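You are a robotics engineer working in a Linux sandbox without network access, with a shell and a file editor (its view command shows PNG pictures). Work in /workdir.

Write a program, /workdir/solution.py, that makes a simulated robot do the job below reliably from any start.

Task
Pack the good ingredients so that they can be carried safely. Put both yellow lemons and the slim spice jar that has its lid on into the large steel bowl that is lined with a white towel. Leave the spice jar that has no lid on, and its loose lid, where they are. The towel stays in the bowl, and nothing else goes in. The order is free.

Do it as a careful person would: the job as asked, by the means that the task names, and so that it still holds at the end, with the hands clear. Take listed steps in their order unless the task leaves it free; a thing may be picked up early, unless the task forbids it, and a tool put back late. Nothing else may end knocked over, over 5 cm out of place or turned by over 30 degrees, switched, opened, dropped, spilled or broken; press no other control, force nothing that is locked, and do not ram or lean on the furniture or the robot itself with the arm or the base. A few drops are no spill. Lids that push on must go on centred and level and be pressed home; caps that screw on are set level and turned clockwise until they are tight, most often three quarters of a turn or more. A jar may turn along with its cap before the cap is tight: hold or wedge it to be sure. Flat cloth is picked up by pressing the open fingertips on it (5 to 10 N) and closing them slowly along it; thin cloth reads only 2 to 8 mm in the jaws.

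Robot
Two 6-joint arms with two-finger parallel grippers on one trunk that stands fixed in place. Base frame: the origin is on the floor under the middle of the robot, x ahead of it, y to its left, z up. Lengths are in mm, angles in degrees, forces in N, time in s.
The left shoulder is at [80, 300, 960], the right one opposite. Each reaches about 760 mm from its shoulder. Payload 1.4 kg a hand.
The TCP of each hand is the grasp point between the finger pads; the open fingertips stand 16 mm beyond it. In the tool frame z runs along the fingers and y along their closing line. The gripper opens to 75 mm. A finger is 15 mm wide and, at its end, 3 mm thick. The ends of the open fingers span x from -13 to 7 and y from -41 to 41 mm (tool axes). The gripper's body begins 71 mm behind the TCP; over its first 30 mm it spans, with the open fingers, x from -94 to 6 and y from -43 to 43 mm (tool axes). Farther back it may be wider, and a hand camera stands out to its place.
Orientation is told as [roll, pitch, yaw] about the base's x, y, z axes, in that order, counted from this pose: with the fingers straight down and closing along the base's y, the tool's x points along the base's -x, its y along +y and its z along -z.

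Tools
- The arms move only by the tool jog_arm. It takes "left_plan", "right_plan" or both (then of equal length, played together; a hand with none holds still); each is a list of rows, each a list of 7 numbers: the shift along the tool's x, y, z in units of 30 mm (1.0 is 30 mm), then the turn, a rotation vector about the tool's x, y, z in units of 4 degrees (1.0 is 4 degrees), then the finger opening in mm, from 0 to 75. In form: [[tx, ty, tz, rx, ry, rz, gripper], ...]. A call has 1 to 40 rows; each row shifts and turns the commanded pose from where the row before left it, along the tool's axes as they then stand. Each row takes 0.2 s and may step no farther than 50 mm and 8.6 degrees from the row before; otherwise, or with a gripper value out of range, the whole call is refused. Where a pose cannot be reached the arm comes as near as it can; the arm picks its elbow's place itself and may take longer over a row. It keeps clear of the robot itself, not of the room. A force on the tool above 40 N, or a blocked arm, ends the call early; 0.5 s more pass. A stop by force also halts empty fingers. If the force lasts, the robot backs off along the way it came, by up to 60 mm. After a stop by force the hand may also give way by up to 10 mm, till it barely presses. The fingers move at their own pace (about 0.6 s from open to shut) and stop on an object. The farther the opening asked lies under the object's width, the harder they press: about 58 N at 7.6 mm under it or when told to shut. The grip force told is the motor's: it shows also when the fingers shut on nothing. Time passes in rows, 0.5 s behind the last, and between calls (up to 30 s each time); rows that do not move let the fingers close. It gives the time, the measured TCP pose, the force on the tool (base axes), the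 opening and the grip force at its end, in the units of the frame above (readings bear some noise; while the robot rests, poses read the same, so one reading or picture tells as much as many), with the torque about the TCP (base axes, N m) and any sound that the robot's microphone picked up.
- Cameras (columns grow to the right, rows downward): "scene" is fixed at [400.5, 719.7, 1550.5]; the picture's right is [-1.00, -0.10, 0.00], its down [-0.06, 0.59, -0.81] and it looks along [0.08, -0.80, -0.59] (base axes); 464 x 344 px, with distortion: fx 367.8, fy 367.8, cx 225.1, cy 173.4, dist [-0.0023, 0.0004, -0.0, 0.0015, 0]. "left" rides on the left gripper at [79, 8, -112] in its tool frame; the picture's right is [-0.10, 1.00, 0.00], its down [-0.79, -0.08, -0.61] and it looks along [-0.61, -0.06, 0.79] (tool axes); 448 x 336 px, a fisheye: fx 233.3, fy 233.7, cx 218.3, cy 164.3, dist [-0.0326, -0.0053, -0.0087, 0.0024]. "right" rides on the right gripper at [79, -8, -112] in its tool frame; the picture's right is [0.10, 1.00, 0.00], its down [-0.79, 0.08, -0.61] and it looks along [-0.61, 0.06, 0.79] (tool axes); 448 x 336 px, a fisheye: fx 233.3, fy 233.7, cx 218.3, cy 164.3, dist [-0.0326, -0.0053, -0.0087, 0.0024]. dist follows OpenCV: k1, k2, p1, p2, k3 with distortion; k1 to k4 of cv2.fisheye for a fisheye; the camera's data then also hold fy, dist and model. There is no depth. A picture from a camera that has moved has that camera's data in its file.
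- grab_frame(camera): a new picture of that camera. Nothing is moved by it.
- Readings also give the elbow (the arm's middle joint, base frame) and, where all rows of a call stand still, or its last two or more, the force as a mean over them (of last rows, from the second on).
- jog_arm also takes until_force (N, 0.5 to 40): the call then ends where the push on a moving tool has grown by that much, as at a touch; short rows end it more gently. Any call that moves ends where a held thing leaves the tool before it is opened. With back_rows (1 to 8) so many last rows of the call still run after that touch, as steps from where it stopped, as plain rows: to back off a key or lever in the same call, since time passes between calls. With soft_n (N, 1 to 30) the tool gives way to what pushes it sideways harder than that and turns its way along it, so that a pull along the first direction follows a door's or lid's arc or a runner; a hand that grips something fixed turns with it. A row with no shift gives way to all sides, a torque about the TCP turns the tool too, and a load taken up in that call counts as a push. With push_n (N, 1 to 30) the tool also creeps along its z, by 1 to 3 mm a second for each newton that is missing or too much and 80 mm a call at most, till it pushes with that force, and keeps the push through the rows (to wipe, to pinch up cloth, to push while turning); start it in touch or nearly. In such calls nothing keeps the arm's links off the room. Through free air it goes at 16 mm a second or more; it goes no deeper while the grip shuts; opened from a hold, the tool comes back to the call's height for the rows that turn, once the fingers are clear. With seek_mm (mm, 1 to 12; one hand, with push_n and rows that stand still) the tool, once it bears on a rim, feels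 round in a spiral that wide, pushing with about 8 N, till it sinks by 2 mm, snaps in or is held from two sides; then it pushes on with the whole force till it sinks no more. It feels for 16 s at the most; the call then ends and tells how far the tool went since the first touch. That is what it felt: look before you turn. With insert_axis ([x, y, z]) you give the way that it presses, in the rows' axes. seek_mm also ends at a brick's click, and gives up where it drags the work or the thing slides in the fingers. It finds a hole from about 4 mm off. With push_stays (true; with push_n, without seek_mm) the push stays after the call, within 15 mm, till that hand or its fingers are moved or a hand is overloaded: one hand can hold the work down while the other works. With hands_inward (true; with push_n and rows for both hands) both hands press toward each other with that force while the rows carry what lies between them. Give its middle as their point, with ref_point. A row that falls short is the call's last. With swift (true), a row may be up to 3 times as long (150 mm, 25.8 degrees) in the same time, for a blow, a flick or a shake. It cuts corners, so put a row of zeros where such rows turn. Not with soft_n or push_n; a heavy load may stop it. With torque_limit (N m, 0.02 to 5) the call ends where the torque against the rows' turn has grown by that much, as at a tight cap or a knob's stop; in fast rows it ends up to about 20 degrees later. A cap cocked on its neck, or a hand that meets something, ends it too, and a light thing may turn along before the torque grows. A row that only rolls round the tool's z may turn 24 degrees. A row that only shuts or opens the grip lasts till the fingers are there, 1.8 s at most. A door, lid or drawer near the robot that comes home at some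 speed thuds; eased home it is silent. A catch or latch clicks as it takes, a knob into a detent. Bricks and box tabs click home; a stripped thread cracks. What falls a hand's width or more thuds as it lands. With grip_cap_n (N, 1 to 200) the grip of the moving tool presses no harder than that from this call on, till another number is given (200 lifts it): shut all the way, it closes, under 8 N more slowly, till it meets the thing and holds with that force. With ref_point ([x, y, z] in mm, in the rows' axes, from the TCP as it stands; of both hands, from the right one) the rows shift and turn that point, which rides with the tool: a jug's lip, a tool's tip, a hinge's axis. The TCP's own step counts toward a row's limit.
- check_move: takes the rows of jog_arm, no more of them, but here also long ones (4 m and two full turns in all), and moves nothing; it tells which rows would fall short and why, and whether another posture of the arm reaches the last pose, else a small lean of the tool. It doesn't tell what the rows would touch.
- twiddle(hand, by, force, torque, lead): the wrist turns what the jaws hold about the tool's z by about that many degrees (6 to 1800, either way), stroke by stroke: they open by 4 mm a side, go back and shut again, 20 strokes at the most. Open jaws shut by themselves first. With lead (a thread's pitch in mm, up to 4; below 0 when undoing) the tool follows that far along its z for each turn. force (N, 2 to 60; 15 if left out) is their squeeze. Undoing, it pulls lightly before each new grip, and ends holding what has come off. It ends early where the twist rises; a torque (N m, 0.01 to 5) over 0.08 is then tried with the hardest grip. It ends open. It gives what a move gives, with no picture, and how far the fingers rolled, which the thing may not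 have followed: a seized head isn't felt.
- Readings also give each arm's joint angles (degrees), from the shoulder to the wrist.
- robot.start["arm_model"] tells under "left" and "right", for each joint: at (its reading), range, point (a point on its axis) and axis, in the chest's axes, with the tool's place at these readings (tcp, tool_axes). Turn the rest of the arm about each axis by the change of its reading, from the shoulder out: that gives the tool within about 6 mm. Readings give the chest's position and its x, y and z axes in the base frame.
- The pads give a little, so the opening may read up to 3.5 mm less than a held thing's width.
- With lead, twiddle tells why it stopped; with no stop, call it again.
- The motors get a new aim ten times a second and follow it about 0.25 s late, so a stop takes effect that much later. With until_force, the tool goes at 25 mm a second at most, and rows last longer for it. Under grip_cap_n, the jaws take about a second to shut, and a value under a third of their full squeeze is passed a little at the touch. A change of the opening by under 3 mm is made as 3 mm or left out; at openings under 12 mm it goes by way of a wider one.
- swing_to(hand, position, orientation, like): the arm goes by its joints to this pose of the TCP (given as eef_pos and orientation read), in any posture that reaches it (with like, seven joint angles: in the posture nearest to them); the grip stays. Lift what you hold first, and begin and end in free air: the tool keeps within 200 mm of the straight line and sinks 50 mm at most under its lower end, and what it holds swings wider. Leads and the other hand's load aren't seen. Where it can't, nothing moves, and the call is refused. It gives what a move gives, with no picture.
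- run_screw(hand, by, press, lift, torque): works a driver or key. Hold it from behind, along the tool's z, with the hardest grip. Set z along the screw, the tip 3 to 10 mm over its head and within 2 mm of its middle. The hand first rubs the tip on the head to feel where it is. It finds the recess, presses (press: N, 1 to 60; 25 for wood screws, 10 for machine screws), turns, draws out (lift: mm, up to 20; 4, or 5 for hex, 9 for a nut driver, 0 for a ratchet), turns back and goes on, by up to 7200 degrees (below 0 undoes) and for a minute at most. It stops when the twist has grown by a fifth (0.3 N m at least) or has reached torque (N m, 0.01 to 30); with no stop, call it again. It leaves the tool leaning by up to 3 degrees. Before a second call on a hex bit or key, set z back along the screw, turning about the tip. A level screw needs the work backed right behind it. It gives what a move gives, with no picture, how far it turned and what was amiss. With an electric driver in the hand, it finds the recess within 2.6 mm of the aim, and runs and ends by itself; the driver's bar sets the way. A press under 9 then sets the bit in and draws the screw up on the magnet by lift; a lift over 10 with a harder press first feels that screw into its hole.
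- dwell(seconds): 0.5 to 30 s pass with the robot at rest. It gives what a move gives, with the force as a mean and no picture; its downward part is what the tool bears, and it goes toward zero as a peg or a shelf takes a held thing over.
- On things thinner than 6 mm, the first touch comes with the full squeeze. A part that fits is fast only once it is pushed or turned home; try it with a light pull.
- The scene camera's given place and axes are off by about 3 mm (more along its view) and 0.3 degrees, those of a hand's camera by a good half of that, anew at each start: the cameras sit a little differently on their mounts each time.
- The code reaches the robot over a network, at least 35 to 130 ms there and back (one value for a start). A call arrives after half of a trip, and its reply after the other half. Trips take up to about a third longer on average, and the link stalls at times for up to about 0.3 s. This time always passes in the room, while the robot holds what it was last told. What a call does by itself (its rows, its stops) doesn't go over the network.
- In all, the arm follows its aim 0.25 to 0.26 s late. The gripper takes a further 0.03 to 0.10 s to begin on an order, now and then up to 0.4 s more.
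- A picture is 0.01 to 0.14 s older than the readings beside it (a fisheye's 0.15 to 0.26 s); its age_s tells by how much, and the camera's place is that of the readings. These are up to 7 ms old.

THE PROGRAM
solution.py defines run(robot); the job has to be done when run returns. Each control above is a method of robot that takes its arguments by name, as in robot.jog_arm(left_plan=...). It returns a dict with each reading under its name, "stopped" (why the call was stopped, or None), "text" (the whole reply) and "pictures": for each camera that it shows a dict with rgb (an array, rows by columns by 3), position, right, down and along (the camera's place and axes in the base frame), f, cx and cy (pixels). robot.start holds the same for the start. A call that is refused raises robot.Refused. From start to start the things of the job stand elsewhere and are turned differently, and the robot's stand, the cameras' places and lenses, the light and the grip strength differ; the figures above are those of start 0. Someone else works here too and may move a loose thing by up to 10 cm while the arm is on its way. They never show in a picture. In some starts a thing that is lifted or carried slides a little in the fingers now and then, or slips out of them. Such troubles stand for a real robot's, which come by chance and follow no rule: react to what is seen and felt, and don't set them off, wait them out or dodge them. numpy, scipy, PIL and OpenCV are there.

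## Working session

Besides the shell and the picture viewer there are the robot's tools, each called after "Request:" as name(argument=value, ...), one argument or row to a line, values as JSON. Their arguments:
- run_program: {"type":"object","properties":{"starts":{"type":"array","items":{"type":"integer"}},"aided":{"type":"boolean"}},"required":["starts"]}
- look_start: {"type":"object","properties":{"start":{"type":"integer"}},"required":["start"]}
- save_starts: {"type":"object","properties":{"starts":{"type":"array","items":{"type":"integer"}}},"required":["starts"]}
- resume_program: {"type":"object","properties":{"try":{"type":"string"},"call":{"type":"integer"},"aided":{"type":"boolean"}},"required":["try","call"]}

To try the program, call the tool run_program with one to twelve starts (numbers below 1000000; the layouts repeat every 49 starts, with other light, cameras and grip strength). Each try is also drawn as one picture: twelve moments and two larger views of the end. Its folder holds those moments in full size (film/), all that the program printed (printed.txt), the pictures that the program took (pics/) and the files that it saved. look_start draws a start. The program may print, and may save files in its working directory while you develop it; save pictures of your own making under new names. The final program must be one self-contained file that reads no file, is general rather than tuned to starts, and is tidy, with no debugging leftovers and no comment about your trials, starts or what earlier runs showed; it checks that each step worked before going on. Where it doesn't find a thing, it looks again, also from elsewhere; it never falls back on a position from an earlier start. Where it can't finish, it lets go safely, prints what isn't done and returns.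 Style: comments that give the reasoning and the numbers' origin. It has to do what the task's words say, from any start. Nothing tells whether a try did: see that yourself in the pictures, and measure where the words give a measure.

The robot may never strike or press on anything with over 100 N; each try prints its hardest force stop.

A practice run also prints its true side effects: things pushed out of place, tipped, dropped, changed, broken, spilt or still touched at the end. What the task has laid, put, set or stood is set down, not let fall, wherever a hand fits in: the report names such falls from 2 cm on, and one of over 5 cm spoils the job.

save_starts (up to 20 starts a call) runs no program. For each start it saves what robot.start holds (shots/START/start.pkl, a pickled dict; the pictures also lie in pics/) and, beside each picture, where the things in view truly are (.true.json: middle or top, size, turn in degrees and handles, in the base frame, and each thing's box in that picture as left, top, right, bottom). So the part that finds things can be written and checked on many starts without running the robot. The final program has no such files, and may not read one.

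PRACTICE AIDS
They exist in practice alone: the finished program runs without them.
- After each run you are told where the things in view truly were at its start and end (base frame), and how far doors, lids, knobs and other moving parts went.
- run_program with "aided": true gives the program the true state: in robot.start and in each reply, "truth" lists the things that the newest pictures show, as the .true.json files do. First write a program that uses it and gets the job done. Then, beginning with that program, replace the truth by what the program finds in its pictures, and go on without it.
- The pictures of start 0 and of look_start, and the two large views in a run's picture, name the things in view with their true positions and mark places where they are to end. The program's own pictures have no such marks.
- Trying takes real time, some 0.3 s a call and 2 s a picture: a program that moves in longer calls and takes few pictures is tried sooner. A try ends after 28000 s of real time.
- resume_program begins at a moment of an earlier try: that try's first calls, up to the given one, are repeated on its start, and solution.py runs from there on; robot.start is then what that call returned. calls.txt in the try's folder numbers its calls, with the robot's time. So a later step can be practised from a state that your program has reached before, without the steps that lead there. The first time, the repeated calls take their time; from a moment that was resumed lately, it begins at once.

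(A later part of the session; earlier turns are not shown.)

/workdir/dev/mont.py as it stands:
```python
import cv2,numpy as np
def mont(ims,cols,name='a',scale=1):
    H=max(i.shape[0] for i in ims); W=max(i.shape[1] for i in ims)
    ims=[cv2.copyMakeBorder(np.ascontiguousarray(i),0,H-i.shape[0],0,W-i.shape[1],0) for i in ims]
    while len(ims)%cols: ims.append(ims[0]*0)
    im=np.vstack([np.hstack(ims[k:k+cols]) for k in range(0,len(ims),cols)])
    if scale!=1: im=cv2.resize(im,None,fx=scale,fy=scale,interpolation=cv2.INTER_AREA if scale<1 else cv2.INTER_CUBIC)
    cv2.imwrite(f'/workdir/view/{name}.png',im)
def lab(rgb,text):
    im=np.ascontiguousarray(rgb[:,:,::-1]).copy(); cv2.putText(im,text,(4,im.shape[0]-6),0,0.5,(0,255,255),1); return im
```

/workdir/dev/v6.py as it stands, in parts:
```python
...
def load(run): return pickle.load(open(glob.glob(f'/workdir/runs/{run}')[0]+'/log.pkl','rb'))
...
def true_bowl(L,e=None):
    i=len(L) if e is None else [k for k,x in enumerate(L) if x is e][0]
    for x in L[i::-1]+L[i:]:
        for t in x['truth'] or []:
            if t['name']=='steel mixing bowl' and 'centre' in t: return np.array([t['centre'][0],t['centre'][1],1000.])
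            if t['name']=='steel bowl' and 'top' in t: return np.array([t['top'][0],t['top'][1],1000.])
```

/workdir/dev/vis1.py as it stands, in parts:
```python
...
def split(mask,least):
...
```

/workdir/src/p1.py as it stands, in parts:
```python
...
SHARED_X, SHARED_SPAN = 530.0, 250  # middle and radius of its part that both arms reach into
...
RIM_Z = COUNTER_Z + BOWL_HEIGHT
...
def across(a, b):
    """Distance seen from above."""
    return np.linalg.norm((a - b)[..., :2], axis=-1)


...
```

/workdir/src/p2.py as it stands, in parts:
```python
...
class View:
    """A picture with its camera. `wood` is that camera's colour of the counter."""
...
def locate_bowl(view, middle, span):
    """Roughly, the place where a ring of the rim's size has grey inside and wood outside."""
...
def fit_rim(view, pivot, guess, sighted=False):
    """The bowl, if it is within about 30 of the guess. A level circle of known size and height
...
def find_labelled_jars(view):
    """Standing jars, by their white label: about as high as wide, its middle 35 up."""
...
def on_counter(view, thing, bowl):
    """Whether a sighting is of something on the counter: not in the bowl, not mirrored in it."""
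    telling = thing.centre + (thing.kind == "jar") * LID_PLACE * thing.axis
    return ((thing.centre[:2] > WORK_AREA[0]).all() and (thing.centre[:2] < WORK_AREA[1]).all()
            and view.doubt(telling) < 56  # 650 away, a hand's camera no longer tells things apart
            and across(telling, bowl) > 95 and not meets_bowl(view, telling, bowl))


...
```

```bash
cd /workdir; cut -c1-235 runs/023_start27/notes.txt | grep -v ' reach ' | sed -n 1,200p | cut -c1-260
```

```text
   8.4 #5   T scene  oreg[437,297,925] lemo[538,290,903] lemo[575,-271,903] lid[437,297,969] lid[650,-280,884] cumi[670,-200,925] stee[530,0,937] whit[526,-1,919]
   8.4 #6   T left  oreg[437,297,925] lemo[538,290,903] lemo[575,-271,903] lid[437,297,969] lid[650,-280,884] cumi[670,-200,925] stee[530,0,937] whit[526,-1,919]
   8.4 #7   T right  oreg[437,297,925] lemo[538,290,903] lemo[575,-271,903] lid[437,297,969] lid[650,-280,884] cumi[670,-200,925] stee[530,0,937] whit[526,-1,919]
   8.4 #7 bowl [ 532.4    6.8 1000. ] (0.27 0.95)
   8.4 #7 survey 0 (jar [437.4 303.1 924.3] [0. 0. 1.] 46) (lemon [539.7 295.3 904.4] [-0.5  0.9  0. ] 22) (lemon [ 573.5 -267.   904.6] [-0.9  0.4  0. ] 25) (loose lid [ 650.6 -276.2  883.9] [0. 0. 1.] 26) (open jar [ 768.2 -176.1  91
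  18.7 #10   T left  oreg[437,297,925] lemo[538,290,903] lemo[575,-271,903] lid[437,297,969] stee[530,0,937] whit[526,-1,919] lid[650,-280,884] cumi[670,-200,925]
  18.7 #10 sight left (jar [442.  288.7 906.1] [0. 0. 1.] 54) (loose lid [656.6 532.6 864.5] [0. 0. 1.] 65)
  18.7 #10 grasp 0 False (28 0 0 55 224 2 5 0 0) [0. 0. 1.]
  22.1 #13   T left  oreg[437,297,925] lemo[538,290,903] lemo[575,-271,903] lid[437,297,969] stee[530,0,937] whit[526,-1,919] lid[650,-280,884] cumi[670,-200,925]
  22.1 #13 sight left (jar [438.5 293.3 910.5] [0. 0. 1.] 50)
  22.1 #13 grasp 1 False (28 0 0 55 223 1 5 0 0) [0. 0. 1.]
  28.7 #18 closed 41.9
  32.7 #21   T left  oreg[435,295,1128] lemo[538,290,903] lemo[575,-271,903] lid[436,293,1172] stee[530,0,937] whit[526,-1,919] lid[650,-280,884] cumi[670,-200,925]
  32.7 #21 in hand 41.9 [-2.3  0.  -1.8] ((-3.0 0.00 -5.0 1.53))
  36.0 #22 INJECT drop jar 0.50 [ 521.6  187.  1133.5]
  37.1 #23 TEXT (heard: thud)
  46.2 #28   T left  oreg[578,191,897] lemo[538,290,903] lemo[575,-271,903] stee[530,0,937] whit[526,-1,919] lid[622,193,897] cumi[670,-200,925] lid[650,-280,884]
  46.2 #28 inspect [ 533.7    7.8 1000. ] 0 0
  51.1 #30   T scene  oreg[578,191,897] lemo[538,290,903] lemo[575,-271,903] lid[650,-280,884] lid[622,193,897] cumi[670,-200,925] stee[530,0,937] whit[526,-1,919]
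  51.1 #31   T left  oreg[578,191,897] lemo[538,290,903] lemo[575,-271,903] lid[650,-280,884] lid[622,193,897] cumi[670,-200,925] stee[530,0,937] whit[526,-1,919]
  51.1 #32   T right  oreg[578,191,897] lemo[538,290,903] lemo[575,-271,903] lid[650,-280,884] lid[622,193,897] cumi[670,-200,925] stee[530,0,937] whit[526,-1,919]
  51.1 #32 bowl [ 530.7    5.2 1000. ] (0.77 0.95)
  51.1 #32 survey 0 (jar [579.1 161.2 871.2] [ 1.   0.1 -0. ] 80) (lemon [539.6 295.6 904.4] [-0.5  0.9  0. ] 22) (lemon [ 574.5 -266.9  904.7] [-0.9  0.4  0. ] 25) (loose lid [ 650.6 -276.2  883.9] [0. 0. 1.] 26)
  59.9 #35   T right  oreg[578,191,897] lemo[538,290,903] lemo[575,-271,903] lid[650,-280,884] cumi[670,-200,925] stee[530,0,937] whit[526,-1,919] smal[850,-328,927] lid[622,193,897]
  59.9 #35 sight right (lemon [ 582.4 -266.3  920.2] [-0.9  0.4  0. ] 40)
  59.9 #35 grasp 0 False (21 4 0 23 494 24 0 0 6) [-0.9  0.4  0. ]
  65.3 #40   T right  oreg[578,191,897] lemo[538,290,903] lemo[575,-271,903] lid[650,-280,884] cumi[670,-200,925] stee[530,0,937] whit[526,-1,919] smal[850,-328,927] lid[622,193,897] biga[910,9,898] big[910,15,935]
  65.3 #40 sight right (lemon [ 579.9 -270.5  917. ] [-0.9  0.4  0. ] 38)
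  65.3 #40 grasp 1 False (21 4 0 23 490 23 0 0 2) [-0.9  0.4  0. ]
  68.3 #42   T right  oreg[578,191,897] lemo[538,290,903] lemo[575,-271,903] lid[650,-280,884] cumi[670,-200,925] whit[526,-1,919] stee[530,0,937] smal[850,-328,927] lid[622,193,897] biga[910,9,898] big[910,15,935]
  68.3 #42 sight right (lemon [ 577.1 -271.2  914.8] [-1.   0.3  0. ] 34)
  68.3 #42 grasp 2 False (21 4 0 23 486 23 0 0 2) [-0.9  0.4  0. ]
  73.0 #44 closed 51.1
  77.1 #47   T right  oreg[578,191,897] lemo[538,290,903] lemo[577,-272,1073] cumi[670,-200,925] lid[650,-280,884] stee[530,0,937] whit[526,-1,919] smal[850,-328,927] lid[622,193,897]
  77.1 #47 in hand 50.8 [ 0.1 -1.7  5.6] 
  80.8 #48 INJECT drop lemon 0.50 [ 563.9 -162.2 1099.5]
  82.0 #49 TEXT (heard: thud)
  92.0 #54   T right  oreg[578,191,897] lemo[538,290,903] lemo[716,-111,903] stee[530,0,937] whit[526,-1,919] cumi[670,-200,925] lid[622,193,897] lid[650,-280,884]
  92.0 #54 inspect [ 526.3   12.3 1000. ] 0 0
 100.1 #56   T scene  oreg[578,191,897] lemo[538,290,903] lemo[716,-111,903] lid[650,-280,884] lid[622,193,897] cumi[670,-200,925] stee[530,0,937] whit[526,-1,919]
 100.1 #57   T left  oreg[578,191,897] lemo[538,290,903] lemo[716,-111,903] lid[650,-280,884] lid[622,193,897] cumi[670,-200,925] stee[530,0,937] whit[526,-1,919]
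 100.1 #58   T right  oreg[578,191,897] lemo[538,290,903] lemo[716,-111,903] lid[650,-280,884] lid[622,193,897] cumi[670,-200,925] stee[530,0,937] whit[526,-1,919]
 100.1 #58 bowl [ 532.7    6.7 1000. ] (0.29 0.94)
 100.1 #58 survey 0 (jar [567.8 165.8 879.5] [ 1.  0. -0.] 79) (lemon [ 718.1 -106.9  904. ] [1.  0.2 0. ] 16) (loose lid [ 650.5 -276.7  883.8] [0. 0. 1.] 18) (lemon [539.6 295.6 904.4] [-0.5  0.9  0. ] 22)
 108.7 #61   T left  oreg[578,191,897] lemo[538,290,903] lemo[716,-111,903] lid[622,193,897] stee[530,0,937] whit[526,-1,919] lid[650,-280,884] cumi[670,-200,925] whit[895,131,982]
 108.7 #61 sight left (jar [580.3 177.  897.9] [ 1.   0.1 -0. ] 62) (lemon [533.5 289.8 910.6] [-0.4  0.9  0. ] 34) (lemon [ 749.7 -144.8  912.1] [-0.6  0.8  0. ] 71)
 108.7 #61 grasp 0 False (21 5 0 23 467 -60 0 0 3) [-0.4  0.9  0. ]
 112.9 #64   T left  oreg[578,191,897] lemo[538,290,903] lemo[716,-111,903] lid[622,193,897] stee[530,0,937] whit[526,-1,919] lid[650,-280,884] cumi[670,-200,925] whit[895,131,982]
 112.9 #64 sight left (jar [614.2 131.2 873.5] [0.9 0.4 0. ] 70) (lemon [535.7 288.5 904.2] [-0.4  0.9  0. ] 28) (open jar [784.5 362.7 914.4] [0. 0. 1.] 34) (lemon [ 758.5 -167.2  904.1] [-0.9  0.4  0. ] 86)
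 112.9 #64 grasp 1 False (21 5 0 23 466 -60 0 0 3) [-0.4  0.9  0. ]
 119.2 #67   T left  oreg[578,191,897] lemo[538,290,903] lemo[716,-111,903] lid[622,193,897] stee[530,0,937] whit[526,-1,919] lid[650,-280,884] whit[895,131,982] cumi[670,-200,925]
 119.2 #67 sight left (jar [621.3 127.7 875.7] [ 0.9  0.4 -0. ] 68) (lemon [537.4 290.9 901.4] [-0.5  0.9  0. ] 27)
 119.2 #67 grasp 2 False (21 1 0 23 467 -60 0 0 3) [-0.5  0.9  0. ]
 124.8 #69 closed 51.1
 128.9 #72   T left  oreg[578,191,897] lemo[534,290,1098] lemo[716,-111,903] lid[622,193,897] stee[530,0,937] whit[526,-1,919] lid[650,-280,884] whit[895,131,982] cumi[670,-200,925]
 128.9 #72 in hand 50.8 [-1.6  1.4  3.1] 
 128.9 #72 release (9 16 -32 15 110 920 920 911 921 -77)
 134.7 #75   T left  oreg[578,191,897] lemo[518,21,1118] lemo[716,-111,903] stee[530,0,937] whit[526,-1,919] lid[622,193,897] cumi[670,-200,925] lid[650,-280,884] whit[895,131,982] big[910,15,935] biga[910,9,898]
 134.7 #75 in hand 50.8 [-1.8  3.3  4.1] 
 134.7 #75 aim ([ 530.3    8.6 1000. ] [-0.2 -3.1  0. ] 12.5) (2.4 0.87)
 135.8 #77   T left  oreg[578,191,897] lemo[517,18,1110] lemo[716,-111,903] stee[530,0,937] whit[526,-1,919] lid[622,193,897] cumi[670,-200,925] lid[650,-280,884] whit[895,131,982] big[910,15,935] biga[910,9,898]
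 135.8 #77 in hand 50.8 [-2.1  3.8  4.8] 
 135.8 #77 aim ([ 530.8    9.1 1000. ] [-0.3 -3.   0. ] 12.1) (2.2 0.90)
 155.2 #101 lower left [550.7  22.5 915.1] 908.3 894.9 [ 0.  -0.  -2.8 -2.4  0.8 -1.4 -1.5  1.5  0.3 -2.5  0.6 -2.8 -0.7  0.4  0.6  0.7 -0.   0.3 -2.   1.5  3.1  5.7 12.  17.1]
 155.2 #102   T left down oreg[578,191,897] lemo[541,5,926] lemo[716,-111,903] stee[530,0,937] whit[528,0,906] cumi[670,-200,925] lid[650,-280,884] big[910,15,935] biga[910,9,898] whit[895,131,982]
 156.4 #104   T left open oreg[578,191,897] lemo[546,12,926] lemo[716,-111,903] stee[530,0,937] whit[527,1,904] cumi[670,-200,925] lid[650,-280,884] big[910,15,935] biga[910,9,898] whit[895,131,982]
 158.2 #105 withdrawn [-6.7  5.  35.9]
 162.5 #108   T left  oreg[578,191,897] lemo[547,8,926] lemo[716,-111,903] stee[529,0,937] whit[527,1,907] lid[622,193,897] cumi[670,-200,925] lid[650,-280,884]
 162.5 #108 inspect [ 531.8    7.1 1000. ] 1 0 (lemon [ 18.5   8.6 930. ] [0.9 0.5 0. ])
 170.7 #110   T scene  oreg[578,191,897] lemo[547,8,926] lemo[716,-111,903] lid[650,-280,884] lid[622,193,897] cumi[670,-200,925] stee[529,0,937] whit[527,1,907]
 170.7 #111   T left  oreg[578,191,897] lemo[547,8,926] lemo[716,-111,903] lid[650,-280,884] lid[622,193,897] cumi[670,-200,925] stee[529,0,937] whit[527,1,907]
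 170.7 #112   T right  oreg[578,191,897] lemo[547,8,926] lemo[716,-111,903] lid[650,-280,884] lid[622,193,897] cumi[670,-200,925] stee[529,0,937] whit[527,1,907]
 170.7 #112 bowl [ 529.2    4.7 1000. ] (0.80 0.91)
 170.7 #112 survey 0 (jar [576.9 161.3 872.2] [ 1.  0. -0.] 78) (lemon [ 718.1 -106.9  904. ] [1.  0.2 0. ] 16) (loose lid [ 650.7 -276.5  883.8] [0. 0. 1.] 18)
 182.8 #117 STOP stopped in row 3 (right hand): the arm was blocked (hand on something outside); the commanded pose is now the measured one | right joints allow a turn about the tool's z of: [140.0, -90.0] / chest position: [0.1, 0.0, 
 188.6 #120   T scene  oreg[578,191,897] lemo[547,8,926] lemo[716,-111,903] lid[650,-280,884] cumi[670,-200,925] lid[622,193,897] stee[529,0,937] whit[527,1,907]
 188.6 #121   T left  oreg[578,191,897] lemo[547,8,926] lemo[716,-111,903] lid[650,-280,884] cumi[670,-200,925] lid[622,193,897] stee[529,0,937] whit[527,1,907]
 188.6 #122   T right  oreg[578,191,897] lemo[547,8,926] lemo[716,-111,903] lid[650,-280,884] cumi[670,-200,925] lid[622,193,897] stee[529,0,937] whit[527,1,907]
 188.6 #122 bowl [ 529.6    4.5 1000. ] (0.66 0.87)
 188.6 #122 survey 0 (jar [577.9 160.3 871.5] [ 1.  0. -0.] 79) (lemon [ 718.1 -106.8  904. ] [1.  0.2 0. ] 16) (loose lid [ 650.8 -276.7  883.9] [0. 0. 1.] 18)
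 200.3 #126 STOP stopped in row 6 (right hand): the arm was blocked (hand on something outside); the commanded pose is now the measured one | ints allow a turn about the tool's z of: [110.0, -120.0] / chest position: [0.1, 0.0, 960.2] 
 205.8 #129   T scene  oreg[578,191,897] lemo[547,8,926] lemo[716,-111,903] lid[650,-280,884] cumi[670,-201,925] lid[622,193,897] stee[529,0,937] whit[527,1,907]
 205.8 #130   T left  oreg[578,191,897] lemo[547,8,926] lemo[716,-111,903] lid[650,-280,884] cumi[670,-201,925] lid[622,193,897] stee[529,0,937] whit[527,1,907]
 205.8 #131   T right  oreg[578,191,897] lemo[547,8,926] lemo[716,-111,903] lid[650,-280,884] cumi[670,-201,925] lid[622,193,897] stee[529,0,937] whit[527,1,907]
 205.8 #131 bowl [ 530.6    6.2 1000. ] (0.43 0.86)
 205.8 #131 survey 0 (jar [570.3 163.6 877.7] [ 1.  0. -0.] 79) (lemon [ 718.1 -106.8  904. ] [1.  0.2 0. ] 16) (loose lid [ 650.6 -276.4  883.8] [0. 0. 1.] 18) (open jar [753.4 404.  925.1] [0. 0. 1.] 53)
 217.3 #135 STOP stopped in row 6 (right hand): the arm was blocked (hand on something outside); the commanded pose is now the measured one | ight joints allow a turn about the tool's z of: [100.0, -130.0] / chest position: [0.1, 0.0, 
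 222.8 #138   T scene  oreg[578,191,897] lemo[547,8,926] lemo[716,-111,903] lid[650,-280,884] lid[622,193,897] cumi[670,-202,925] stee[529,0,937] whit[527,1,907]
 222.8 #139   T left  oreg[578,191,897] lemo[547,8,926] lemo[716,-111,903] lid[650,-280,884] lid[622,193,897] cumi[670,-202,925] stee[529,0,937] whit[527,1,907]
 222.8 #140   T right  oreg[578,191,897] lemo[547,8,926] lemo[716,-111,903] lid[650,-280,884] lid[622,193,897] cumi[670,-202,925] stee[529,0,937] whit[527,1,907]
 222.8 #140 bowl [ 531.4    6.9 1000. ] (0.24 0.87)
 222.8 #140 survey 0 (jar [577.9 160.4 871.6] [ 1.  0. -0.] 80) (lemon [ 718.1 -106.8  904. ] [1.  0.2 0. ] 16) (loose lid [ 650.7 -276.5  883.8] [0. 0. 1.] 18) (open jar [ 750.  -184.3  921.8] [0. 0. 1.] 54)
 235.4 #146 STOP stopped in row 3 (right hand): the arm was blocked (hand on something outside); the commanded pose is now the measured one | right joints allow a turn about the tool's z of: [150.0, -90.0] / chest position: [0.1, 0.0, 
 242.8 #151   T scene  oreg[578,191,897] lemo[547,8,926] lemo[716,-111,903] lid[650,-280,884] cumi[670,-202,925] lid[622,193,897] stee[529,0,937] whit[527,1,907]
 242.8 #152   T left  oreg[578,191,897] lemo[547,8,926] lemo[716,-111,903] lid[650,-280,884] cumi[670,-202,925] lid[622,193,897] stee[529,0,937] whit[527,1,907]
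 242.8 #153   T right  oreg[578,191,897] lemo[547,8,926] lemo[716,-111,903] lid[650,-280,884] cumi[670,-202,925] lid[622,193,897] stee[529,0,937] whit[527,1,907]
 242.8 #153 bowl [ 529.2    4.3 1000. ] (1.06 0.94)
 242.8 #153 survey 0 (jar [570.6 163.6 876.9] [ 1.  0. -0.] 79) (lemon [ 718.1 -106.9  904. ] [1.  0.2 0. ] 16) (loose lid [ 650.6 -276.9  883.8] [0. 0. 1.] 18)
 255.2 #158 STOP stopped in row 4 (right hand): the arm was blocked (hand on something outside); the commanded pose is now the measured one | right joints allow a turn about the tool's z of: [140.0, -90.0] / chest position: [0.1, 0.0, 
 261.0 #161   T scene  oreg[578,191,897] lemo[547,8,926] lemo[716,-111,903] lid[650,-280,884] cumi[670,-202,925] lid[622,193,897] stee[529,0,937] whit[527,1,907]
 261.0 #162   T left  oreg[578,191,897] lemo[547,8,926] lemo[716,-111,903] lid[650,-280,884] cumi[670,-202,925] lid[622,193,897] stee[529,0,937] whit[527,1,907]
 261.0 #163   T right  oreg[578,191,897] lemo[547,8,926] lemo[716,-111,903] lid[650,-280,884] cumi[670,-202,925] lid[622,193,897] stee[529,0,937] whit[527,1,907]
 261.0 #163 bowl [ 529.5    4.7 1000. ] (0.72 0.87)
 261.0 #163 survey 0 (jar [576.2 161.8 873.4] [ 1.  0. -0.] 79) (lemon [ 718.1 -106.9  904. ] [1.  0.2 0. ] 16) (loose lid [ 650.5 -276.7  883.8] [0. 0. 1.] 18) (open jar [ 758.5 -181.9  916.1] [0. 0. 1.] 54)
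 272.6 #167 STOP stopped in row 6 (right hand): the arm was blocked (hand on something outside); the commanded pose is now the measured one | ight joints allow a turn about the tool's z of: [120.0, -110.0] / chest position: [0.1, 0.0, 
 279.1 #171   T scene  oreg[578,191,897] lemo[547,8,926] lemo[716,-111,903] lid[650,-280,884] cumi[670,-204,925] lid[622,193,897] stee[529,0,937] whit[527,1,907]
 279.1 #172   T left  oreg[578,191,897] lemo[547,8,926] lemo[716,-111,903] lid[650,-280,884] cumi[670,-204,925] lid[622,193,897] stee[529,0,937] whit[527,1,907]
 279.1 #173   T right  oreg[578,191,897] lemo[547,8,926] lemo[716,-111,903] lid[650,-280,884] cumi[670,-204,925] lid[622,193,897] stee[529,0,937] whit[527,1,907]
 279.1 #173 bowl [ 529.6    4.3 1000. ] (0.69 0.89)
 279.1 #173 survey 0 (jar [574.  162.3 875.2] [ 1.  0. -0.] 79) (lemon [ 718.1 -106.9  904.1] [1.  0.2 0. ] 16) (loose lid [ 650.7 -276.5  883.8] [0. 0. 1.] 18)
 287.3 #177   T right  oreg[578,191,897] lemo[547,8,926] lemo[716,-111,903] cumi[719,-255,897] lid[650,-280,884] stee[529,0,937] whit[527,1,907] smal[850,-328,927] biga[910,9,898] big[910,15,935] lid[622,193,897] whit[895,131,982] glas
 287.3 #177 sight right (lemon [ 724.  -108.   927.5] [1. 0. 0.] 37)
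 287.3 #177 grasp 0 False (7 11 26 60 509 18 5 6 104) [1.  0.1 0. ]
 289.9 #180   T right  oreg[578,191,897] lemo[547,8,926] lemo[716,-111,903] cumi[719,-255,897] lid[650,-280,884] stee[529,0,937] whit[527,1,907] smal[850,-328,927] biga[910,9,898] big[910,15,935] lid[622,193,897] whit[895,131,982] glas
 289.9 #180 sight right (lemon [750.7 -93.2 923.1] [-0.8  0.6  0. ] 47)
 289.9 #180 grasp 1 True (7 11 26 60 509 18 5 6 104) [-0.8  0.6  0. ]
 296.4 #183   T scene  oreg[578,191,897] lemo[547,8,926] lemo[716,-111,903] lid[650,-280,884] lid[622,193,897] stee[529,0,937] whit[527,1,907] cumi[719,-255,897]
 296.4 #184   T left  oreg[578,191,897] lemo[547,8,926] lemo[716,-111,903] lid[650,-280,884] lid[622,193,897] stee[529,0,937] whit[527,1,907] cumi[719,-255,897]
 296.4 #185   T right  oreg[578,191,897] lemo[547,8,926] lemo[716,-111,903] lid[650,-280,884] lid[622,193,897] stee[529,0,937] whit[527,1,907] cumi[719,-255,897]
 296.4 #185 bowl [ 530.2    6.1 1000. ] (0.39 0.92)
 296.4 #185 survey 0 (jar [570.7 163.7 877.3] [ 1.  0. -0.] 78) (lemon [ 718.  -107.2  904.1] [1.  0.2 0. ] 16) (loose lid [ 651.  -276.5  884. ] [0. 0. 1.] 18)
 305.4 #190   T right  oreg[578,191,897] lemo[547,8,926] lemo[716,-111,903] cumi[719,-255,897] lid[650,-280,884] stee[529,0,937] whit[527,1,907] smal[850,-328,927] biga[910,9,898] big[910,15,935] lid[622,193,897] whit[895,131,982] glas
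 305.4 #190 sight right (lemon [ 721.9 -104.   932.4] [1.  0.1 0. ] 46)
 305.4 #190 grasp 0 False (7 39 21 58 509 -36 5 0 108) [1.  0.1 0. ]
 310.9 #196   T right  oreg[578,191,897] lemo[544,11,926] lemo[716,-111,903] cumi[719,-255,897] lid[650,-280,884] stee[526,2,937] whit[524,3,907] smal[850,-328,927] biga[910,9,898] big[910,15,935] lid[622,193,897] whit[895,131,982] gla
 310.9 #196 sight right (lemon [723.6 -93.9 924.5] [0.9 0.5 0. ] 43)
 310.9 #196 grasp 1 False (2 23 21 60 505 -40 5 6 112) [0.9 0.5 0. ]
 313.5 #199   T right  oreg[578,191,897] lemo[540,15,926] lemo[716,-111,903] cumi[719,-255,897] lid[650,-280,884] stee[522,6,937] whit[520,7,907] biga[910,9,898] big[910,15,935] smal[850,-328,927] lid[622,193,897] whit[895,131,982] gla
 313.5 #199 sight right (lemon [719.5 -96.4 924.8] [0.9 0.5 0. ] 44)
 313.5 #199 grasp 2 False (4 28 21 60 508 -44 5 6 103) [0.9 0.5 0. ]
 319.3 #203 closed 55.2
 322.5 #204 STOP stopped in row 12 (right hand): the force on the tool passed its limit at 40 N (the readings are from after the stop); the commanded pose is now the measured one | t position: [-0.0, 0.0, 960.2] / chest axes: [[1.0, 0.
 326.3 #206 release (-45 45 33 24 60 947 947 936 946 -59)
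 333.9 #210   T right  oreg[578,191,897] lemo[540,15,926] lemo[468,30,1091] stee[522,6,937] whit[520,7,907] lid[622,193,897] lid[650,-280,884] cumi[719,-255,897]
 333.9 #210 in hand 54.6 [-2.3 -1.  -8.9] 
 333.9 #210 aim ([ 518.6   14.1 1000. ] [-4.5  3.3  0. ] -19.3) (8.0 0.91)
 336.5 #213   T right  oreg[578,191,897] lemo[540,15,926] lemo[461,32,1087] stee[522,6,937] whit[520,7,907] lid[622,193,897] lid[650,-280,884] cumi[719,-255,897]
 336.5 #213 in hand 54.6 [-2.2 -0.6 -8.9] 
 336.5 #213 aim ([ 515.3   15.8 1000. ] [-4.4  3.5  0. ] -20.9) (7.0 0.91)
 352.8 #233 lower right [474.9  64.6 954. ] 967.9 953.2 [ 0.  -1.5  0.3  4.1  0.4  1.1  4.3  1.7  0.4  3.6  1.3  2.7  3.2  2.5  2.8  4.2  5.4  7.   8.8 10. ]
 352.8 #234   T right down oreg[578,191,897] lemo[540,15,926] lemo[478,50,944] stee[522,6,937] whit[521,7,904] lid[622,193,897] lid[650,-280,884] cumi[719,-255,897] whit[895,131,982] big[910,15,935] biga[910,9,898]
 354.0 #236   T right open oreg[578,191,897] lemo[540,15,926] lemo[470,49,940] stee[522,6,937] whit[521,6,903] lid[622,193,897] lid[650,-280,884] cumi[719,-255,897] whit[895,131,982] big[910,15,935] biga[910,9,898]
 355.9 #237 withdrawn [-11.4  -8.7  24.1]
 360.5 #240   T right  oreg[578,191,897] lemo[541,15,926] lemo[466,41,939] stee[522,6,937] whit[521,6,904] lid[622,193,897] lid[650,-280,884] cumi[719,-255,897]
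 360.5 #240 inspect [ 513.6   14.  1000. ] 2 0 (lemon [-54.9  36.2 930. ] [-0.9  0.5  0. ]) (lemon [ 16.5   8.3 930. ] [0.8 0.6 0. ])
 365.6 #242   T scene  oreg[578,191,897] lemo[541,15,926] lemo[466,41,939] lid[650,-280,884] lid[622,193,897] stee[522,6,937] whit[521,6,904]
 365.6 #243   T left  oreg[578,191,897] lemo[541,15,926] lemo[466,41,939] lid[650,-280,884] lid[622,193,897] stee[522,6,937] whit[521,6,904]
 365.6 #244   T right  oreg[578,191,897] lemo[541,15,926] lemo[466,41,939] lid[650,-280,884] lid[622,193,897] stee[522,6,937] whit[521,6,904]
 365.6 #244 bowl [ 523.    10.7 1000. ] (0.30 0.94)
 365.6 #244 survey 0 (jar [573.7 161.8 874.6] [ 1.  0. -0.] 79) (loose lid [ 650.8 -276.1  884. ] [0. 0. 1.] 18)
 371.7 #246   T right  oreg[578,191,897] lemo[541,15,926] lemo[466,41,939] stee[522,6,937] whit[521,6,904] lid[622,193,897] lid[650,-280,884] cumi[719,-255,897]
 371.7 #246 inspect [ 513.2   15.5 1000. ] 2 0 (lemon [-55.   36.2 930. ] [-0.8  0.6  0. ]) (lemon [ 16.8   8.5 930. ] [0.8 0.6 0. ])
 376.8 #248   T scene  oreg[578,191,897] lemo[541,15,926] lemo[466,41,939] lid[650,-280,884] lid[622,193,897] stee[522,6,937] whit[521,6,904] cumi[719,-255,897]
 378.9 #250   T left  oreg[578,191,897] lemo[541,15,926] lemo[466,41,939] lid[622,193,897] stee[522,6,937] whit[521,6,904] lid[650,-280,884] cumi[719,-255,897]
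 380.9 #252   T right  oreg[578,191,897] lemo[541,15,926] lemo[466,41,939] lid[650,-280,884] lid[622,193,897] stee[522,6,937] whit[521,6,904] cumi[719,-255,897]
 384.7 #254 bowl [ 523.5   10.1 1000. ] (0.28 0.89)
 384.7 #254 survey 1 (jar [567.9 170.4 868.8] [ 1.  0. -0.] 73) (loose lid [ 650.7 -276.4  883.9] [0. 0. 1.] 18)
 389.7 #257   T left  oreg[578,191,897] lemo[541,15,926] lemo[466,41,939] lid[622,193,897] stee[522,6,937] whit[521,6,904] whit[895,131,982] lid[650,-280,884] big[910,15,935] biga[910,9,898] stee[985,214,899] cumi[719,-255,897]
 389.7 #257 sight left (jar [579.2 188.4 884.6] [ 1.   0.1 -0. ] 51)
 389.7 #257 follow ([578.7 188.4 885.5] [ 1.   0.1 -0. ] 0.56)
 389.7 #257 grasp 0 False (9 13 16 20 499 28 6 0 36) [ 1.   0.1 -0. ]
 392.3 #260   T left  oreg[578,191,897] lemo[541,15,926] lemo[466,41,939] lid[622,193,897] stee[522,6,937] whit[521,6,904] whit[895,131,982] big[910,15,935] lid[650,-280,884] biga[910,9,898] stee[985,214,899] cumi[719,-255,897]
 392.3 #260 sight left (jar [583.1 190.2 888.5] [ 1.   0.1 -0. ] 49)
 392.3 #260 follow ([581.6 190.3 890.4] [ 1.  0. -0.] 0.55)
 392.3 #260 grasp 1 False (9 9 17 23 495 23 6 0 33) [ 1.  0. -0.]
 399.4 #266 closed 42.5
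 404.2 #269   T left  oreg[576,186,1109] lemo[541,15,926] lemo[466,41,939] lid[617,194,1125] stee[522,6,937] whit[521,6,904] whit[895,131,982] lid[650,-280,884] big[910,15,935] biga[910,9,898] cumi[719,-255,897]
 404.2 #269 in hand 42.5 [-1.9  0.  -5.6] ((0.00 -6.0 0.00 0.87))
 404.2 #269 release (0 -64 -42 30 -60 955 955 955 960 -48)
 410.4 #272   T left  oreg[493,-47,1109] lemo[541,15,926] lemo[466,41,939] lid[535,-37,1117] stee[522,6,937] whit[521,6,904] lid[650,-280,884] cumi[719,-255,897]
 410.4 #272 in hand 42.5 [-8.4 -1.4  2.8] ((-9.0 0.00 0.00 0.84))
 410.4 #272 aim ([ 514.8   16.3 1000. ] [ 1.  -3.2  0. ] 11.8) (3.2 0.49)
 413.1 #276   T left  oreg[494,-48,1105] lemo[541,15,926] lemo[466,41,939] lid[537,-38,1112] stee[522,6,937] whit[521,6,904] lid[650,-280,884] cumi[719,-255,897]
 413.1 #276 in hand 42.5 [-3.8 -0.5 -1.9] ((-3.0 -3.0 0.00 0.87))
 413.1 #276 aim ([ 513.8   17.6 1000. ] [ 1.3 -2.9  0. ] 10.9) (1.99 0.44)
 431.1 #297 lower left [517.4 -48.1 937.9] 944.0 939.7 [ 0.   0.5  2.3 -1.7 -0.2  2.7  1.2  1.1  2.6  2.2  0.6  4.8  1.2  1.8  1.4  3.8  0.2  4.9  2.9  7.1  7.7]
 431.1 #298   T left down oreg[517,-57,941] lemo[541,15,926] lemo[466,41,939] lid[561,-47,939] stee[522,6,937] whit[522,6,902] lid[650,-280,884] cumi[719,-255,897] big[910,15,935] biga[910,9,898] whit[895,131,982] smal[850,-328,927]
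 432.3 #300   T left open oreg[519,-54,932] lemo[541,17,924] lemo[466,40,939] lid[563,-48,929] stee[522,6,937] whit[522,7,900] lid[650,-280,884] cumi[719,-255,897] big[910,15,935] biga[910,9,898] smal[850,-328,927] whit[895,131,982]
 434.1 #301 withdrawn [-9.4  7.9 31.5]
 439.5 #304   T left  oreg[517,-49,929] lemo[542,16,925] lemo[466,40,938] stee[522,6,937] whit[522,7,900] lid[562,-46,929] lid[650,-280,884] cumi[719,-255,897]
 439.5 #304 inspect [ 517.7   11.9 1000. ] 2 1 (lemon [-53.8  34.9 930. ] [-0.9  0.5  0. ]) (lemon [ 17.9   9.5 930. ] [0.8 0.6 0. ]) (jar [  7.8 -58.7 916. ] [1.  0.1 0. ])
```

```bash
cd /workdir; cut -c1-255 runs/023_start12/notes.txt | sed -n 1,70p
```

```text
   3.0 #1 reach left 0 [ 305.9  299.8 1076.6] [-0.6 -0.1 -3. ] 0.61
   5.9 #2 reach right 0 [ 306.8 -299.3 1076.3] [ 0.2  0.6 -4.2] 0.71
   7.1 #3 reach left 0 [ 330.  320. 1125.] [-1.4 -0.6 -1.1] 0.68
   8.3 #4 reach right 0 [ 330. -320. 1125.] [-1.9 -0.3  0.8] 0.53
   8.3 #5   T scene  oreg[442,191,925] lemo[582,215,903] lemo[521,-319,903] lid[442,191,969] stee[580,0,937]
   8.3 #6   T left  oreg[442,191,925] lemo[582,215,903] lemo[521,-319,903] lid[442,191,969] stee[580,0,937]
   8.3 #7   T right  oreg[442,191,925] lemo[582,215,903] lemo[521,-319,903] lid[442,191,969] lid[700,-280,884] stee[580,0,937]
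   8.3 #7 bowl [ 583.7    4.3 1000. ] (0.67 0.94)
   8.3 #7 survey 0 (jar [445.7 187.7 922.4] [0. 0. 1.] 42) (lemon [584.6 215.7 904.6] [-0.2  1.   0. ] 12) (loose lid [ 536.8 -418.3  883.8] [0. 0. 1.] 30) (lemon [ 513.4 -326.2  920.8] [-0.6  0.8  0. ] 43) (open jar [ 730.6 -194.7  914.7] [0. 0. 1.] 53) 
  16.6 #8 reach left 0 [ 373.7  208.7 1081.6] [1.7 1.2 4.9] 0.97
  18.8 #9 reach left 0 [373.7 208.7 973.7] [ 0.7 -0.5  3.4] 0.58
  18.8 #10   T left  oreg[442,191,925] lemo[582,215,903] lemo[521,-319,903] lid[442,191,969] stee[580,0,937] whit[576,-1,919] lid[700,-280,884]
  18.8 #10 sight left (jar [449.  185.3 925.7] [0. 0. 1.] 44) (lemon [602.7 205.7 900.5] [0. 1. 0.] 51)
  18.8 #10 grasp 0 False (28 0 0 55 254 0 5 0 0) [0. 0. 1.]
  21.8 #12 reach left 1 [408.5 197.1 954.1] [ 1.8 -1.   1.4] 0.39
  21.8 #13   T left  oreg[442,191,925] lemo[582,215,903] lemo[521,-319,903] lid[442,191,969] whit[576,-1,919] stee[580,0,937] lid[700,-280,884]
  21.8 #13 sight left (jar [444.9 189.9 927.6] [0. 0. 1.] 42) (lemon [610.2 214.5 899.8] [0.8 0.6 0. ] 52) (lemon [ 515.3 -353.   889.5] [-0.7  0.7  0. ] 59)
  21.8 #13 grasp 1 False (28 0 0 55 251 0 5 0 0) [0. 0. 1.]
  24.1 #14 reach left 0 [443.7 190.3 927.4] [-2.3  0.6  0. ] 0.16
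  25.8 #15 closed 41.4
  28.8 #16 reach left 0 [ 441.8  190.9 1115.3] [-2.4  0.4 -7.5] 1.51
  28.8 #17   T left  oreg[439,191,1105] lemo[582,215,903] lemo[521,-319,903] lid[441,191,1149] stee[580,0,937] whit[576,-1,919] lid[700,-280,884]
  28.8 #17 in hand 41.4 [-0.2  0.  -0.2] ((0.00 0.00 -5.0 1.79))
  32.0 #18 INJECT drop jar 0.50 [ 535.2  126.3 1123.4]
  33.2 #19 TEXT (heard: thud)
  35.6 #20 TEXT (heard: crash, thud)
  41.3 #23 reach left 0 [ 484.    31.3 1107.4] [-0.1  1.   3.9] 1.22
  41.3 #24   T left  oreg[5482,-48954,-59993] lemo[658,199,904] lemo[521,-319,903] stee[580,1,937] whit[575,-1,919] cumi[720,-200,925] lid[700,-280,884]
  41.3 #24 inspect [ 581.9   -3.8 1000. ] 0 0
  46.3 #25 reach left 0 [ 330.  320. 1125.] [ 3.9 -1.4  2.6] 1.54
  46.3 #26   T scene  oreg[5482,-48954,-59993] lemo[658,199,904] lemo[521,-319,903] lid[700,-280,884] stee[580,1,937]
  46.3 #27   T left  oreg[5482,-48954,-59993] lemo[658,199,904] lemo[521,-319,903] lid[700,-280,884] stee[580,1,937]
  46.3 #28   T right  oreg[5482,-48954,-59993] lemo[658,199,904] lemo[521,-319,903] lid[700,-280,884] stee[580,1,937]
  46.3 #28 bowl [ 582.9    7.4 1000. ] (0.34 0.94)
  46.3 #28 survey 0 (lemon [661.8 199.9 905.3] [0.6 0.8 0. ] 19) (loose lid [ 536.9 -418.4  883.8] [0. 0. 1.] 31) (lemon [ 516.5 -325.6  918.3] [-0.6  0.8  0. ] 44) (open jar [ 732.6 -193.2  913.3] [0. 0. 1.] 53) (loose lid [ 706.7 -280.3  888.6] [0. 0. 1
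  52.6 #29 reach right 0 [ 497.  -301.3 1082.1] [ 0.9 -1.6  9.1] 1.57
  54.5 #30 reach right 0 [ 497.  -301.3 1000.7] [ 0.  -0.1  3.3] 0.51
  54.5 #31   T right  oreg[5482,-48954,-59993] lemo[658,199,904] lemo[521,-319,903] lid[700,-280,884] cumi[720,-200,925] stee[580,1,937] whit[575,-1,919] smal[900,-328,927]
  54.5 #31 sight right (lemon [ 517.4 -317.8  911.8] [-0.5  0.9  0. ] 30) (loose lid [ 669.9 -269.1  906.8] [0. 0. 1.] 48)
  54.5 #31 grasp 0 False (21 3 0 18 458 49 0 0 2) [-0.6  0.8  0. ]
  58.3 #32 reach right 0 [ 505.4 -302.8  956.1] [-0.5  1.7 -0.5] 0.41
  58.3 #33   T right  oreg[5482,-48954,-59993] lemo[658,199,904] lemo[521,-319,903] lid[700,-280,884] cumi[720,-200,925] whit[575,-1,919] stee[580,1,937] smal[900,-328,927]
  58.3 #33 sight right (lemon [ 517.9 -317.1  910. ] [-0.6  0.8  0. ] 27) (loose lid [ 667.6 -268.5  904. ] [0. 0. 1.] 45)
  58.3 #33 grasp 1 False (21 3 0 18 457 49 0 0 2) [-0.6  0.8  0. ]
  61.8 #34 reach right 0 [ 511.2 -308.7  927.5] [0.5 1.  1.5] 0.22
  61.8 #35   T right  oreg[5482,-48954,-59993] lemo[658,199,904] lemo[521,-319,903] lid[700,-280,884] cumi[720,-200,925] whit[575,-1,919] stee[580,1,937] smal[900,-328,927]
  61.8 #35 sight right (lemon [ 518.3 -319.4  906.6] [-0.6  0.8  0. ] 28) (loose lid [ 667.  -270.6  900.7] [0. 0. 1.] 41)
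  61.8 #35 grasp 2 False (21 3 0 18 456 49 0 0 2) [-0.6  0.8  0. ]
  65.5 #36 reach right 0 [ 515.7 -316.2  903.2] [ 0.2 -0.  -0.1] 0.45
  67.5 #37 closed 51.4
  71.4 #39 reach right 1 [ 516.6 -316.  1085. ] [-0.7 -0.3  0.1] 0.31
  71.4 #40   T right  oreg[5482,-48954,-59993] lemo[658,199,904] lemo[519,-321,1086] lid[700,-280,884] cumi[720,-200,925] stee[580,1,937] whit[575,-1,919] smal[900,-328,927]
  71.4 #40 in hand 51.1 [-1.3 -1.5  1.3] 
  73.6 #41 INJECT drop lemon 0.15 [ 528.2 -289.6 1087.4]
  74.8 #42 TEXT (heard: thud)
  85.9 #46 reach right 0 [ 484.3  -23.9 1107.4] [-2.8  0.9  1. ] 0.21
  85.9 #47   T right  oreg[5482,-48954,-59993] lemo[658,199,904] lemo[952,-469,903] stee[580,1,937] whit[575,-1,919] cumi[720,-200,925] lid[700,-280,884]
  85.9 #47 inspect [ 578.6    8.9 1000. ] 0 0
  90.8 #48 reach right 0 [ 330. -320. 1125.] [ 3.1 -0.4  3.3] 1.04
  90.8 #49   T scene  oreg[5482,-48954,-59993] lemo[658,199,904] lemo[952,-469,903] lid[700,-280,884] stee[580,1,937]
  90.8 #50   T left  oreg[5482,-48954,-59993] lemo[658,199,904] lemo[952,-469,903] lid[700,-280,884] stee[580,1,937]
  90.8 #51   T right  oreg[5482,-48954,-59993] lemo[658,199,904] lemo[952,-469,903] lid[700,-280,884] stee[580,1,937]
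  90.8 #51 bowl [ 583.2    4.7 1000. ] (0.39 0.95)
  90.8 #51 survey 0 (lemon [662.  199.7 904.9] [0.6 0.8 0. ] 20) (open jar [ 729.2 -195.6  916.2] [0. 0. 1.] 52) (loose lid [ 708.  -281.2  888.1] [0. 0. 1.] 55)
  95.5 #52 reach left 0 [ 605.   195.1 1086.8] [-1.   2.5  2.9] 0.51
  98.4 #54 reach left 1 [605.  195.1 971.9] [-0.4 -0.7 -3.2] 0.49
  98.4 #55   T left  oreg[5482,-48954,-59993] lemo[658,199,904] lemo[952,-469,903] stee[580,1,937] whit[575,-1,919] whit[945,131,982] big[960,15,935] biga[960,9,898] cumi[720,-200,925] stee[1035,214,899] lid[700,-280,884]
  98.4 #55 sight left (lemon [655.8 196.8 906.2] [0.6 0.8 0. ] 37)
  98.4 #55 grasp 0 False (10 31 17 35 501 34 0 0 51) [0.6 0.8 0. ]
 101.4 #57 reach left 1 [624.6 196.4 943. ] [0.3 0.3 1.6] 0.37
```

```bash
cd /workdir/dev; cat v6.py; cat d2.py; python3 v6.py rgb 023_start27 5 7 35 40 56 58
```

```text
import pickle,sys,glob
from mont import *
for f in ('p1','p2','p3'): exec(open(f'/workdir/src/{f}.py').read())
def load(run): return pickle.load(open(glob.glob(f'/workdir/runs/{run}')[0]+'/log.pkl','rb'))
def woods(L):
    W={}
    for e in L:
        if e['cam'] not in W: W[e['cam']]=View(e['pic'],e['cam']!='scene').wood
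    return W
if __name__=='__main__':
    ims=[]; mode=sys.argv[1]
    for a in sys.argv[2:]:
        if '_start' in a: L=load(a); W=woods(L); run=a; continue
        for e in L:
            if str(e.get('n'))==a or e['tag']==a:
                ims.append(lab(e['pic']['rgb'],f"{run[-7:]} {e.get('n')} {e['tag']}"))
                if mode!='rgb':
                    v=View(e['pic'],e['cam']!='scene',W[e['cam']]); m=np.dstack([v.woodness*160]*3).astype(np.uint8); m[v.yellow]=(255,255,0); m[v.green]=(0,255,0); ims.append(lab(m,''))
    mont(ims[:20],4)

def true_bowl(L,e=None):
    i=len(L) if e is None else [k for k,x in enumerate(L) if x is e][0]
    for x in L[i::-1]+L[i:]:
        for t in x['truth'] or []:
            if t['name']=='steel mixing bowl' and 'centre' in t: return np.array([t['centre'][0],t['centre'][1],1000.])
            if t['name']=='steel bowl' and 'top' in t: return np.array([t['top'][0],t['top'][1],1000.])
# scene camera placements and scene-only perception over all saved starts
from v6 import *
import json,os
S=sorted(int(s) for s in os.listdir('/workdir/shots'))
if len(sys.argv)>1: S=[int(a) for a in sys.argv[1:]]
for k in S:
    st=pickle.load(open(f'/workdir/shots/{k}/start.pkl','rb')); T=[]
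    for c in ('scene','left','right'):
        t=json.load(open(f'/workdir/shots/{k}/pics/000_{c}.true.json')); T+=t if isinstance(t,list) else t.get('things',t)
    pic=st['pictures']['scene']; v=View(pic,False)
    for side in SIGN:
        R=Rotation.from_euler('xyz',st[side+'_orientation'],degrees=True).as_matrix()@FINGERS_DOWN
        v.hide(hand_balls(75),Pose(np.array(st[side+'_eef_pos']),R))
    b=true_bowl([dict(truth=T)])
    g=locate_bowl(v,np.array([SHARED_X,0,RIM_Z]),SHARED_SPAN); fit=fit_rim(v,v.position,g); sup=DBG_Y[:2]
    s=f"{k:5d} cam {np.round(v.position).astype(int)} f {pic['f']:.0f} px {v.pixel_size(b):.1f} elev {np.degrees(np.arcsin(unit(v.position-b)[2])):.0f} wood {np.round(v.wood,2)} guess {across(g,b):.0f} fit {fit and round(float(across(fit.bowl,b)))} sup {sup[1]:.2f} |"
    th=find_on_counter([v],b); tr={(t['name'],tuple(t['centre'])) for t in T if t['name'] in('lemon','oregano jar')}
    for n,c in sorted(tr):
        m=[t for t in th if t.kind==n.split()[-1] and across(t.centre,np.array(c))<70]
        s+=f" {n[0]}:{round(float(across(m[0].centre,np.array(c)))) if m else '-'}{'L' if m and n[0]=='o' and m[0].axis[2]<.5 else ''}"
        th=[t for t in th if t not in m]
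    s+=' '.join(f' PHANTOM {t.kind}{t.centre.round()}' for t in th if t.kind in WANTED)
    print(s,flush=True)
```

View /workdir/view/a.png

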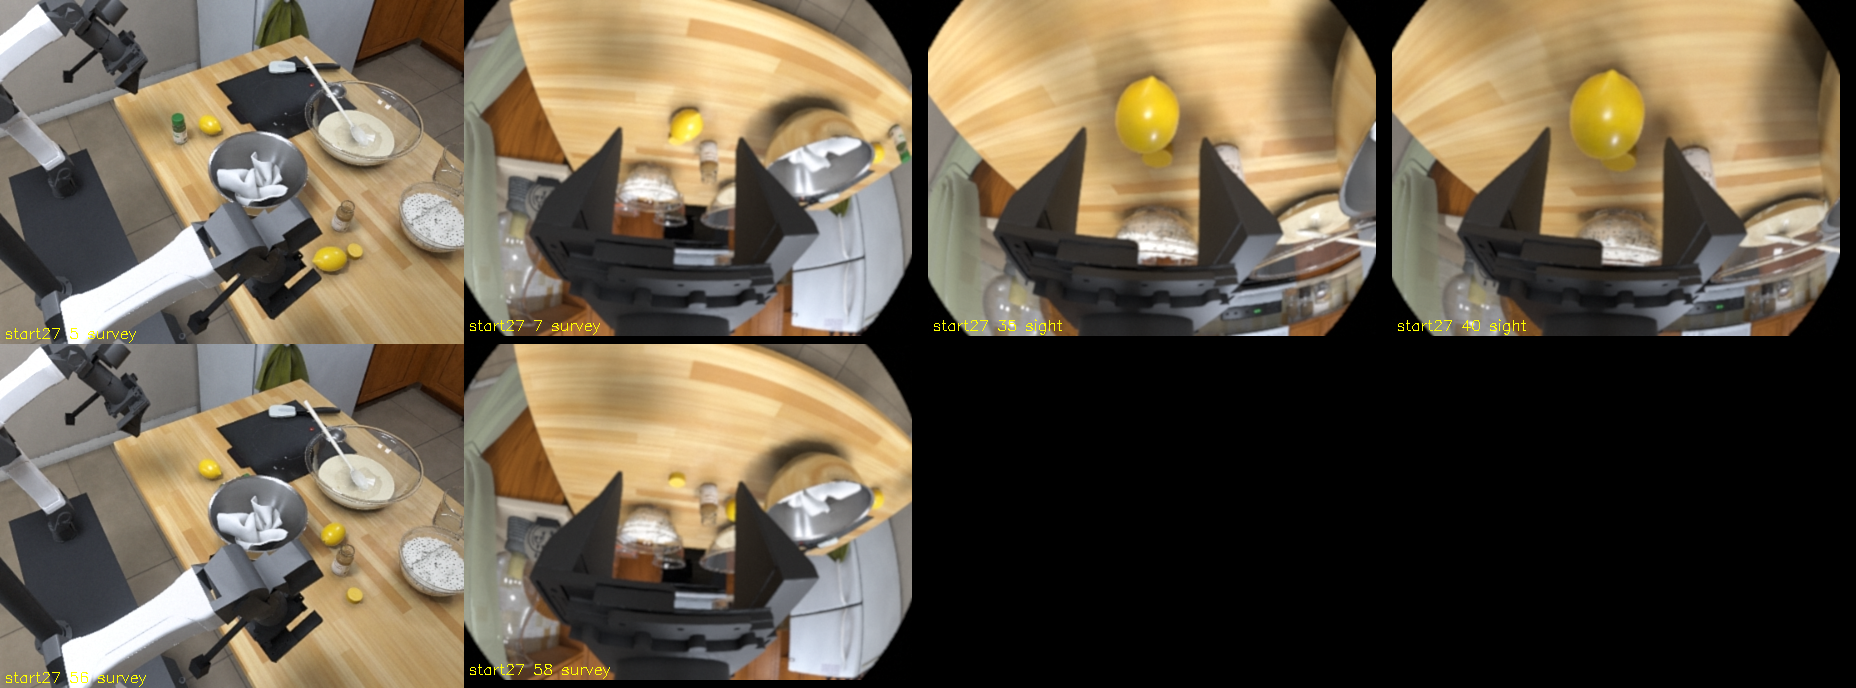

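```bash
cd /workdir/dev; cat > f1.py <<'E'
# collect first survey views of all logged runs, with the true open jar
from v6 import *
import os
out=[]; seen=set()
for r in sorted(glob.glob('/workdir/runs/*')):
    if not os.path.exists(r+'/log.pkl'): continue
    k=int(r.split('start')[1])
    if k in seen: continue
    try: L=pickle.load(open(r+'/log.pkl','rb'))
    except Exception: continue
    S=[e for e in L if e.get('tag')=='survey'][:3]
    if len(S)<3 or int(r.split('/')[-1][:3])<9: continue
    b=true_bowl(L,S[0]) if S[0]['truth'] else None
    if b is None:
        v=View(S[0]['pic'],False); g=locate_bowl(v,np.array([SHARED_X,0,RIM_Z]),SHARED_SPAN); f=fit_rim(v,v.position,g)
        if f is None: continue
        b=np.array([np.round((f.bowl[0]-30)/50)*50+30,np.round(f.bowl[1]/50)*50,1000])
    R=[e for e in L if e.get('tag')=='sight' and e['cam']=='right'][:3]
    seen.add(k); out.append(dict(k=k,run=r,bowl=b,S=S,R=R))
pickle.dump(out,open('/workdir/dev/surveys.pkl','wb')); print(len(out))
E
python3 f1.py
cat > f2.py <<'E'
from v6 import *
D=pickle.load(open('/workdir/dev/surveys.pkl','rb'))
for d in D:
    j=d['bowl']+[140,-200,-75]; s=f"{d['k']:5d} "; W={}
    for e in d['S']+d['R']:
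        v=View(e['pic'],e['cam']!='scene',W.get(e['cam'])); W[e['cam']]=v.wood
        if e['cam']=='left': continue
        th=[t for t in find_labelled_jars(v) if on_counter(v,t,d['bowl'])]
        s+=f" {e['cam'][0]}:"+','.join(f"{across(t.centre,j):.0f}" for t in th).ljust(12)
    print(s,flush=True)
E
python3 f2.py
```

```text
Traceback (most recent call last):
  File "/workdir/dev/f1.py", line 11, in <module>
    S=[e for e in L if e.get('tag')=='survey'][:3]
                       ^^^^^
AttributeError: 'tuple' object has no attribute 'get'
Traceback (most recent call last):
  File "/workdir/dev/f2.py", line 2, in <module>
    D=pickle.load(open('/workdir/dev/surveys.pkl','rb'))
                  ~~~~^^^^^^^^^^^^^^^^^^^^^^^^^^^^^^^^^
FileNotFoundError: [Errno 2] No such file or directory: '/workdir/dev/surveys.pkl'
```

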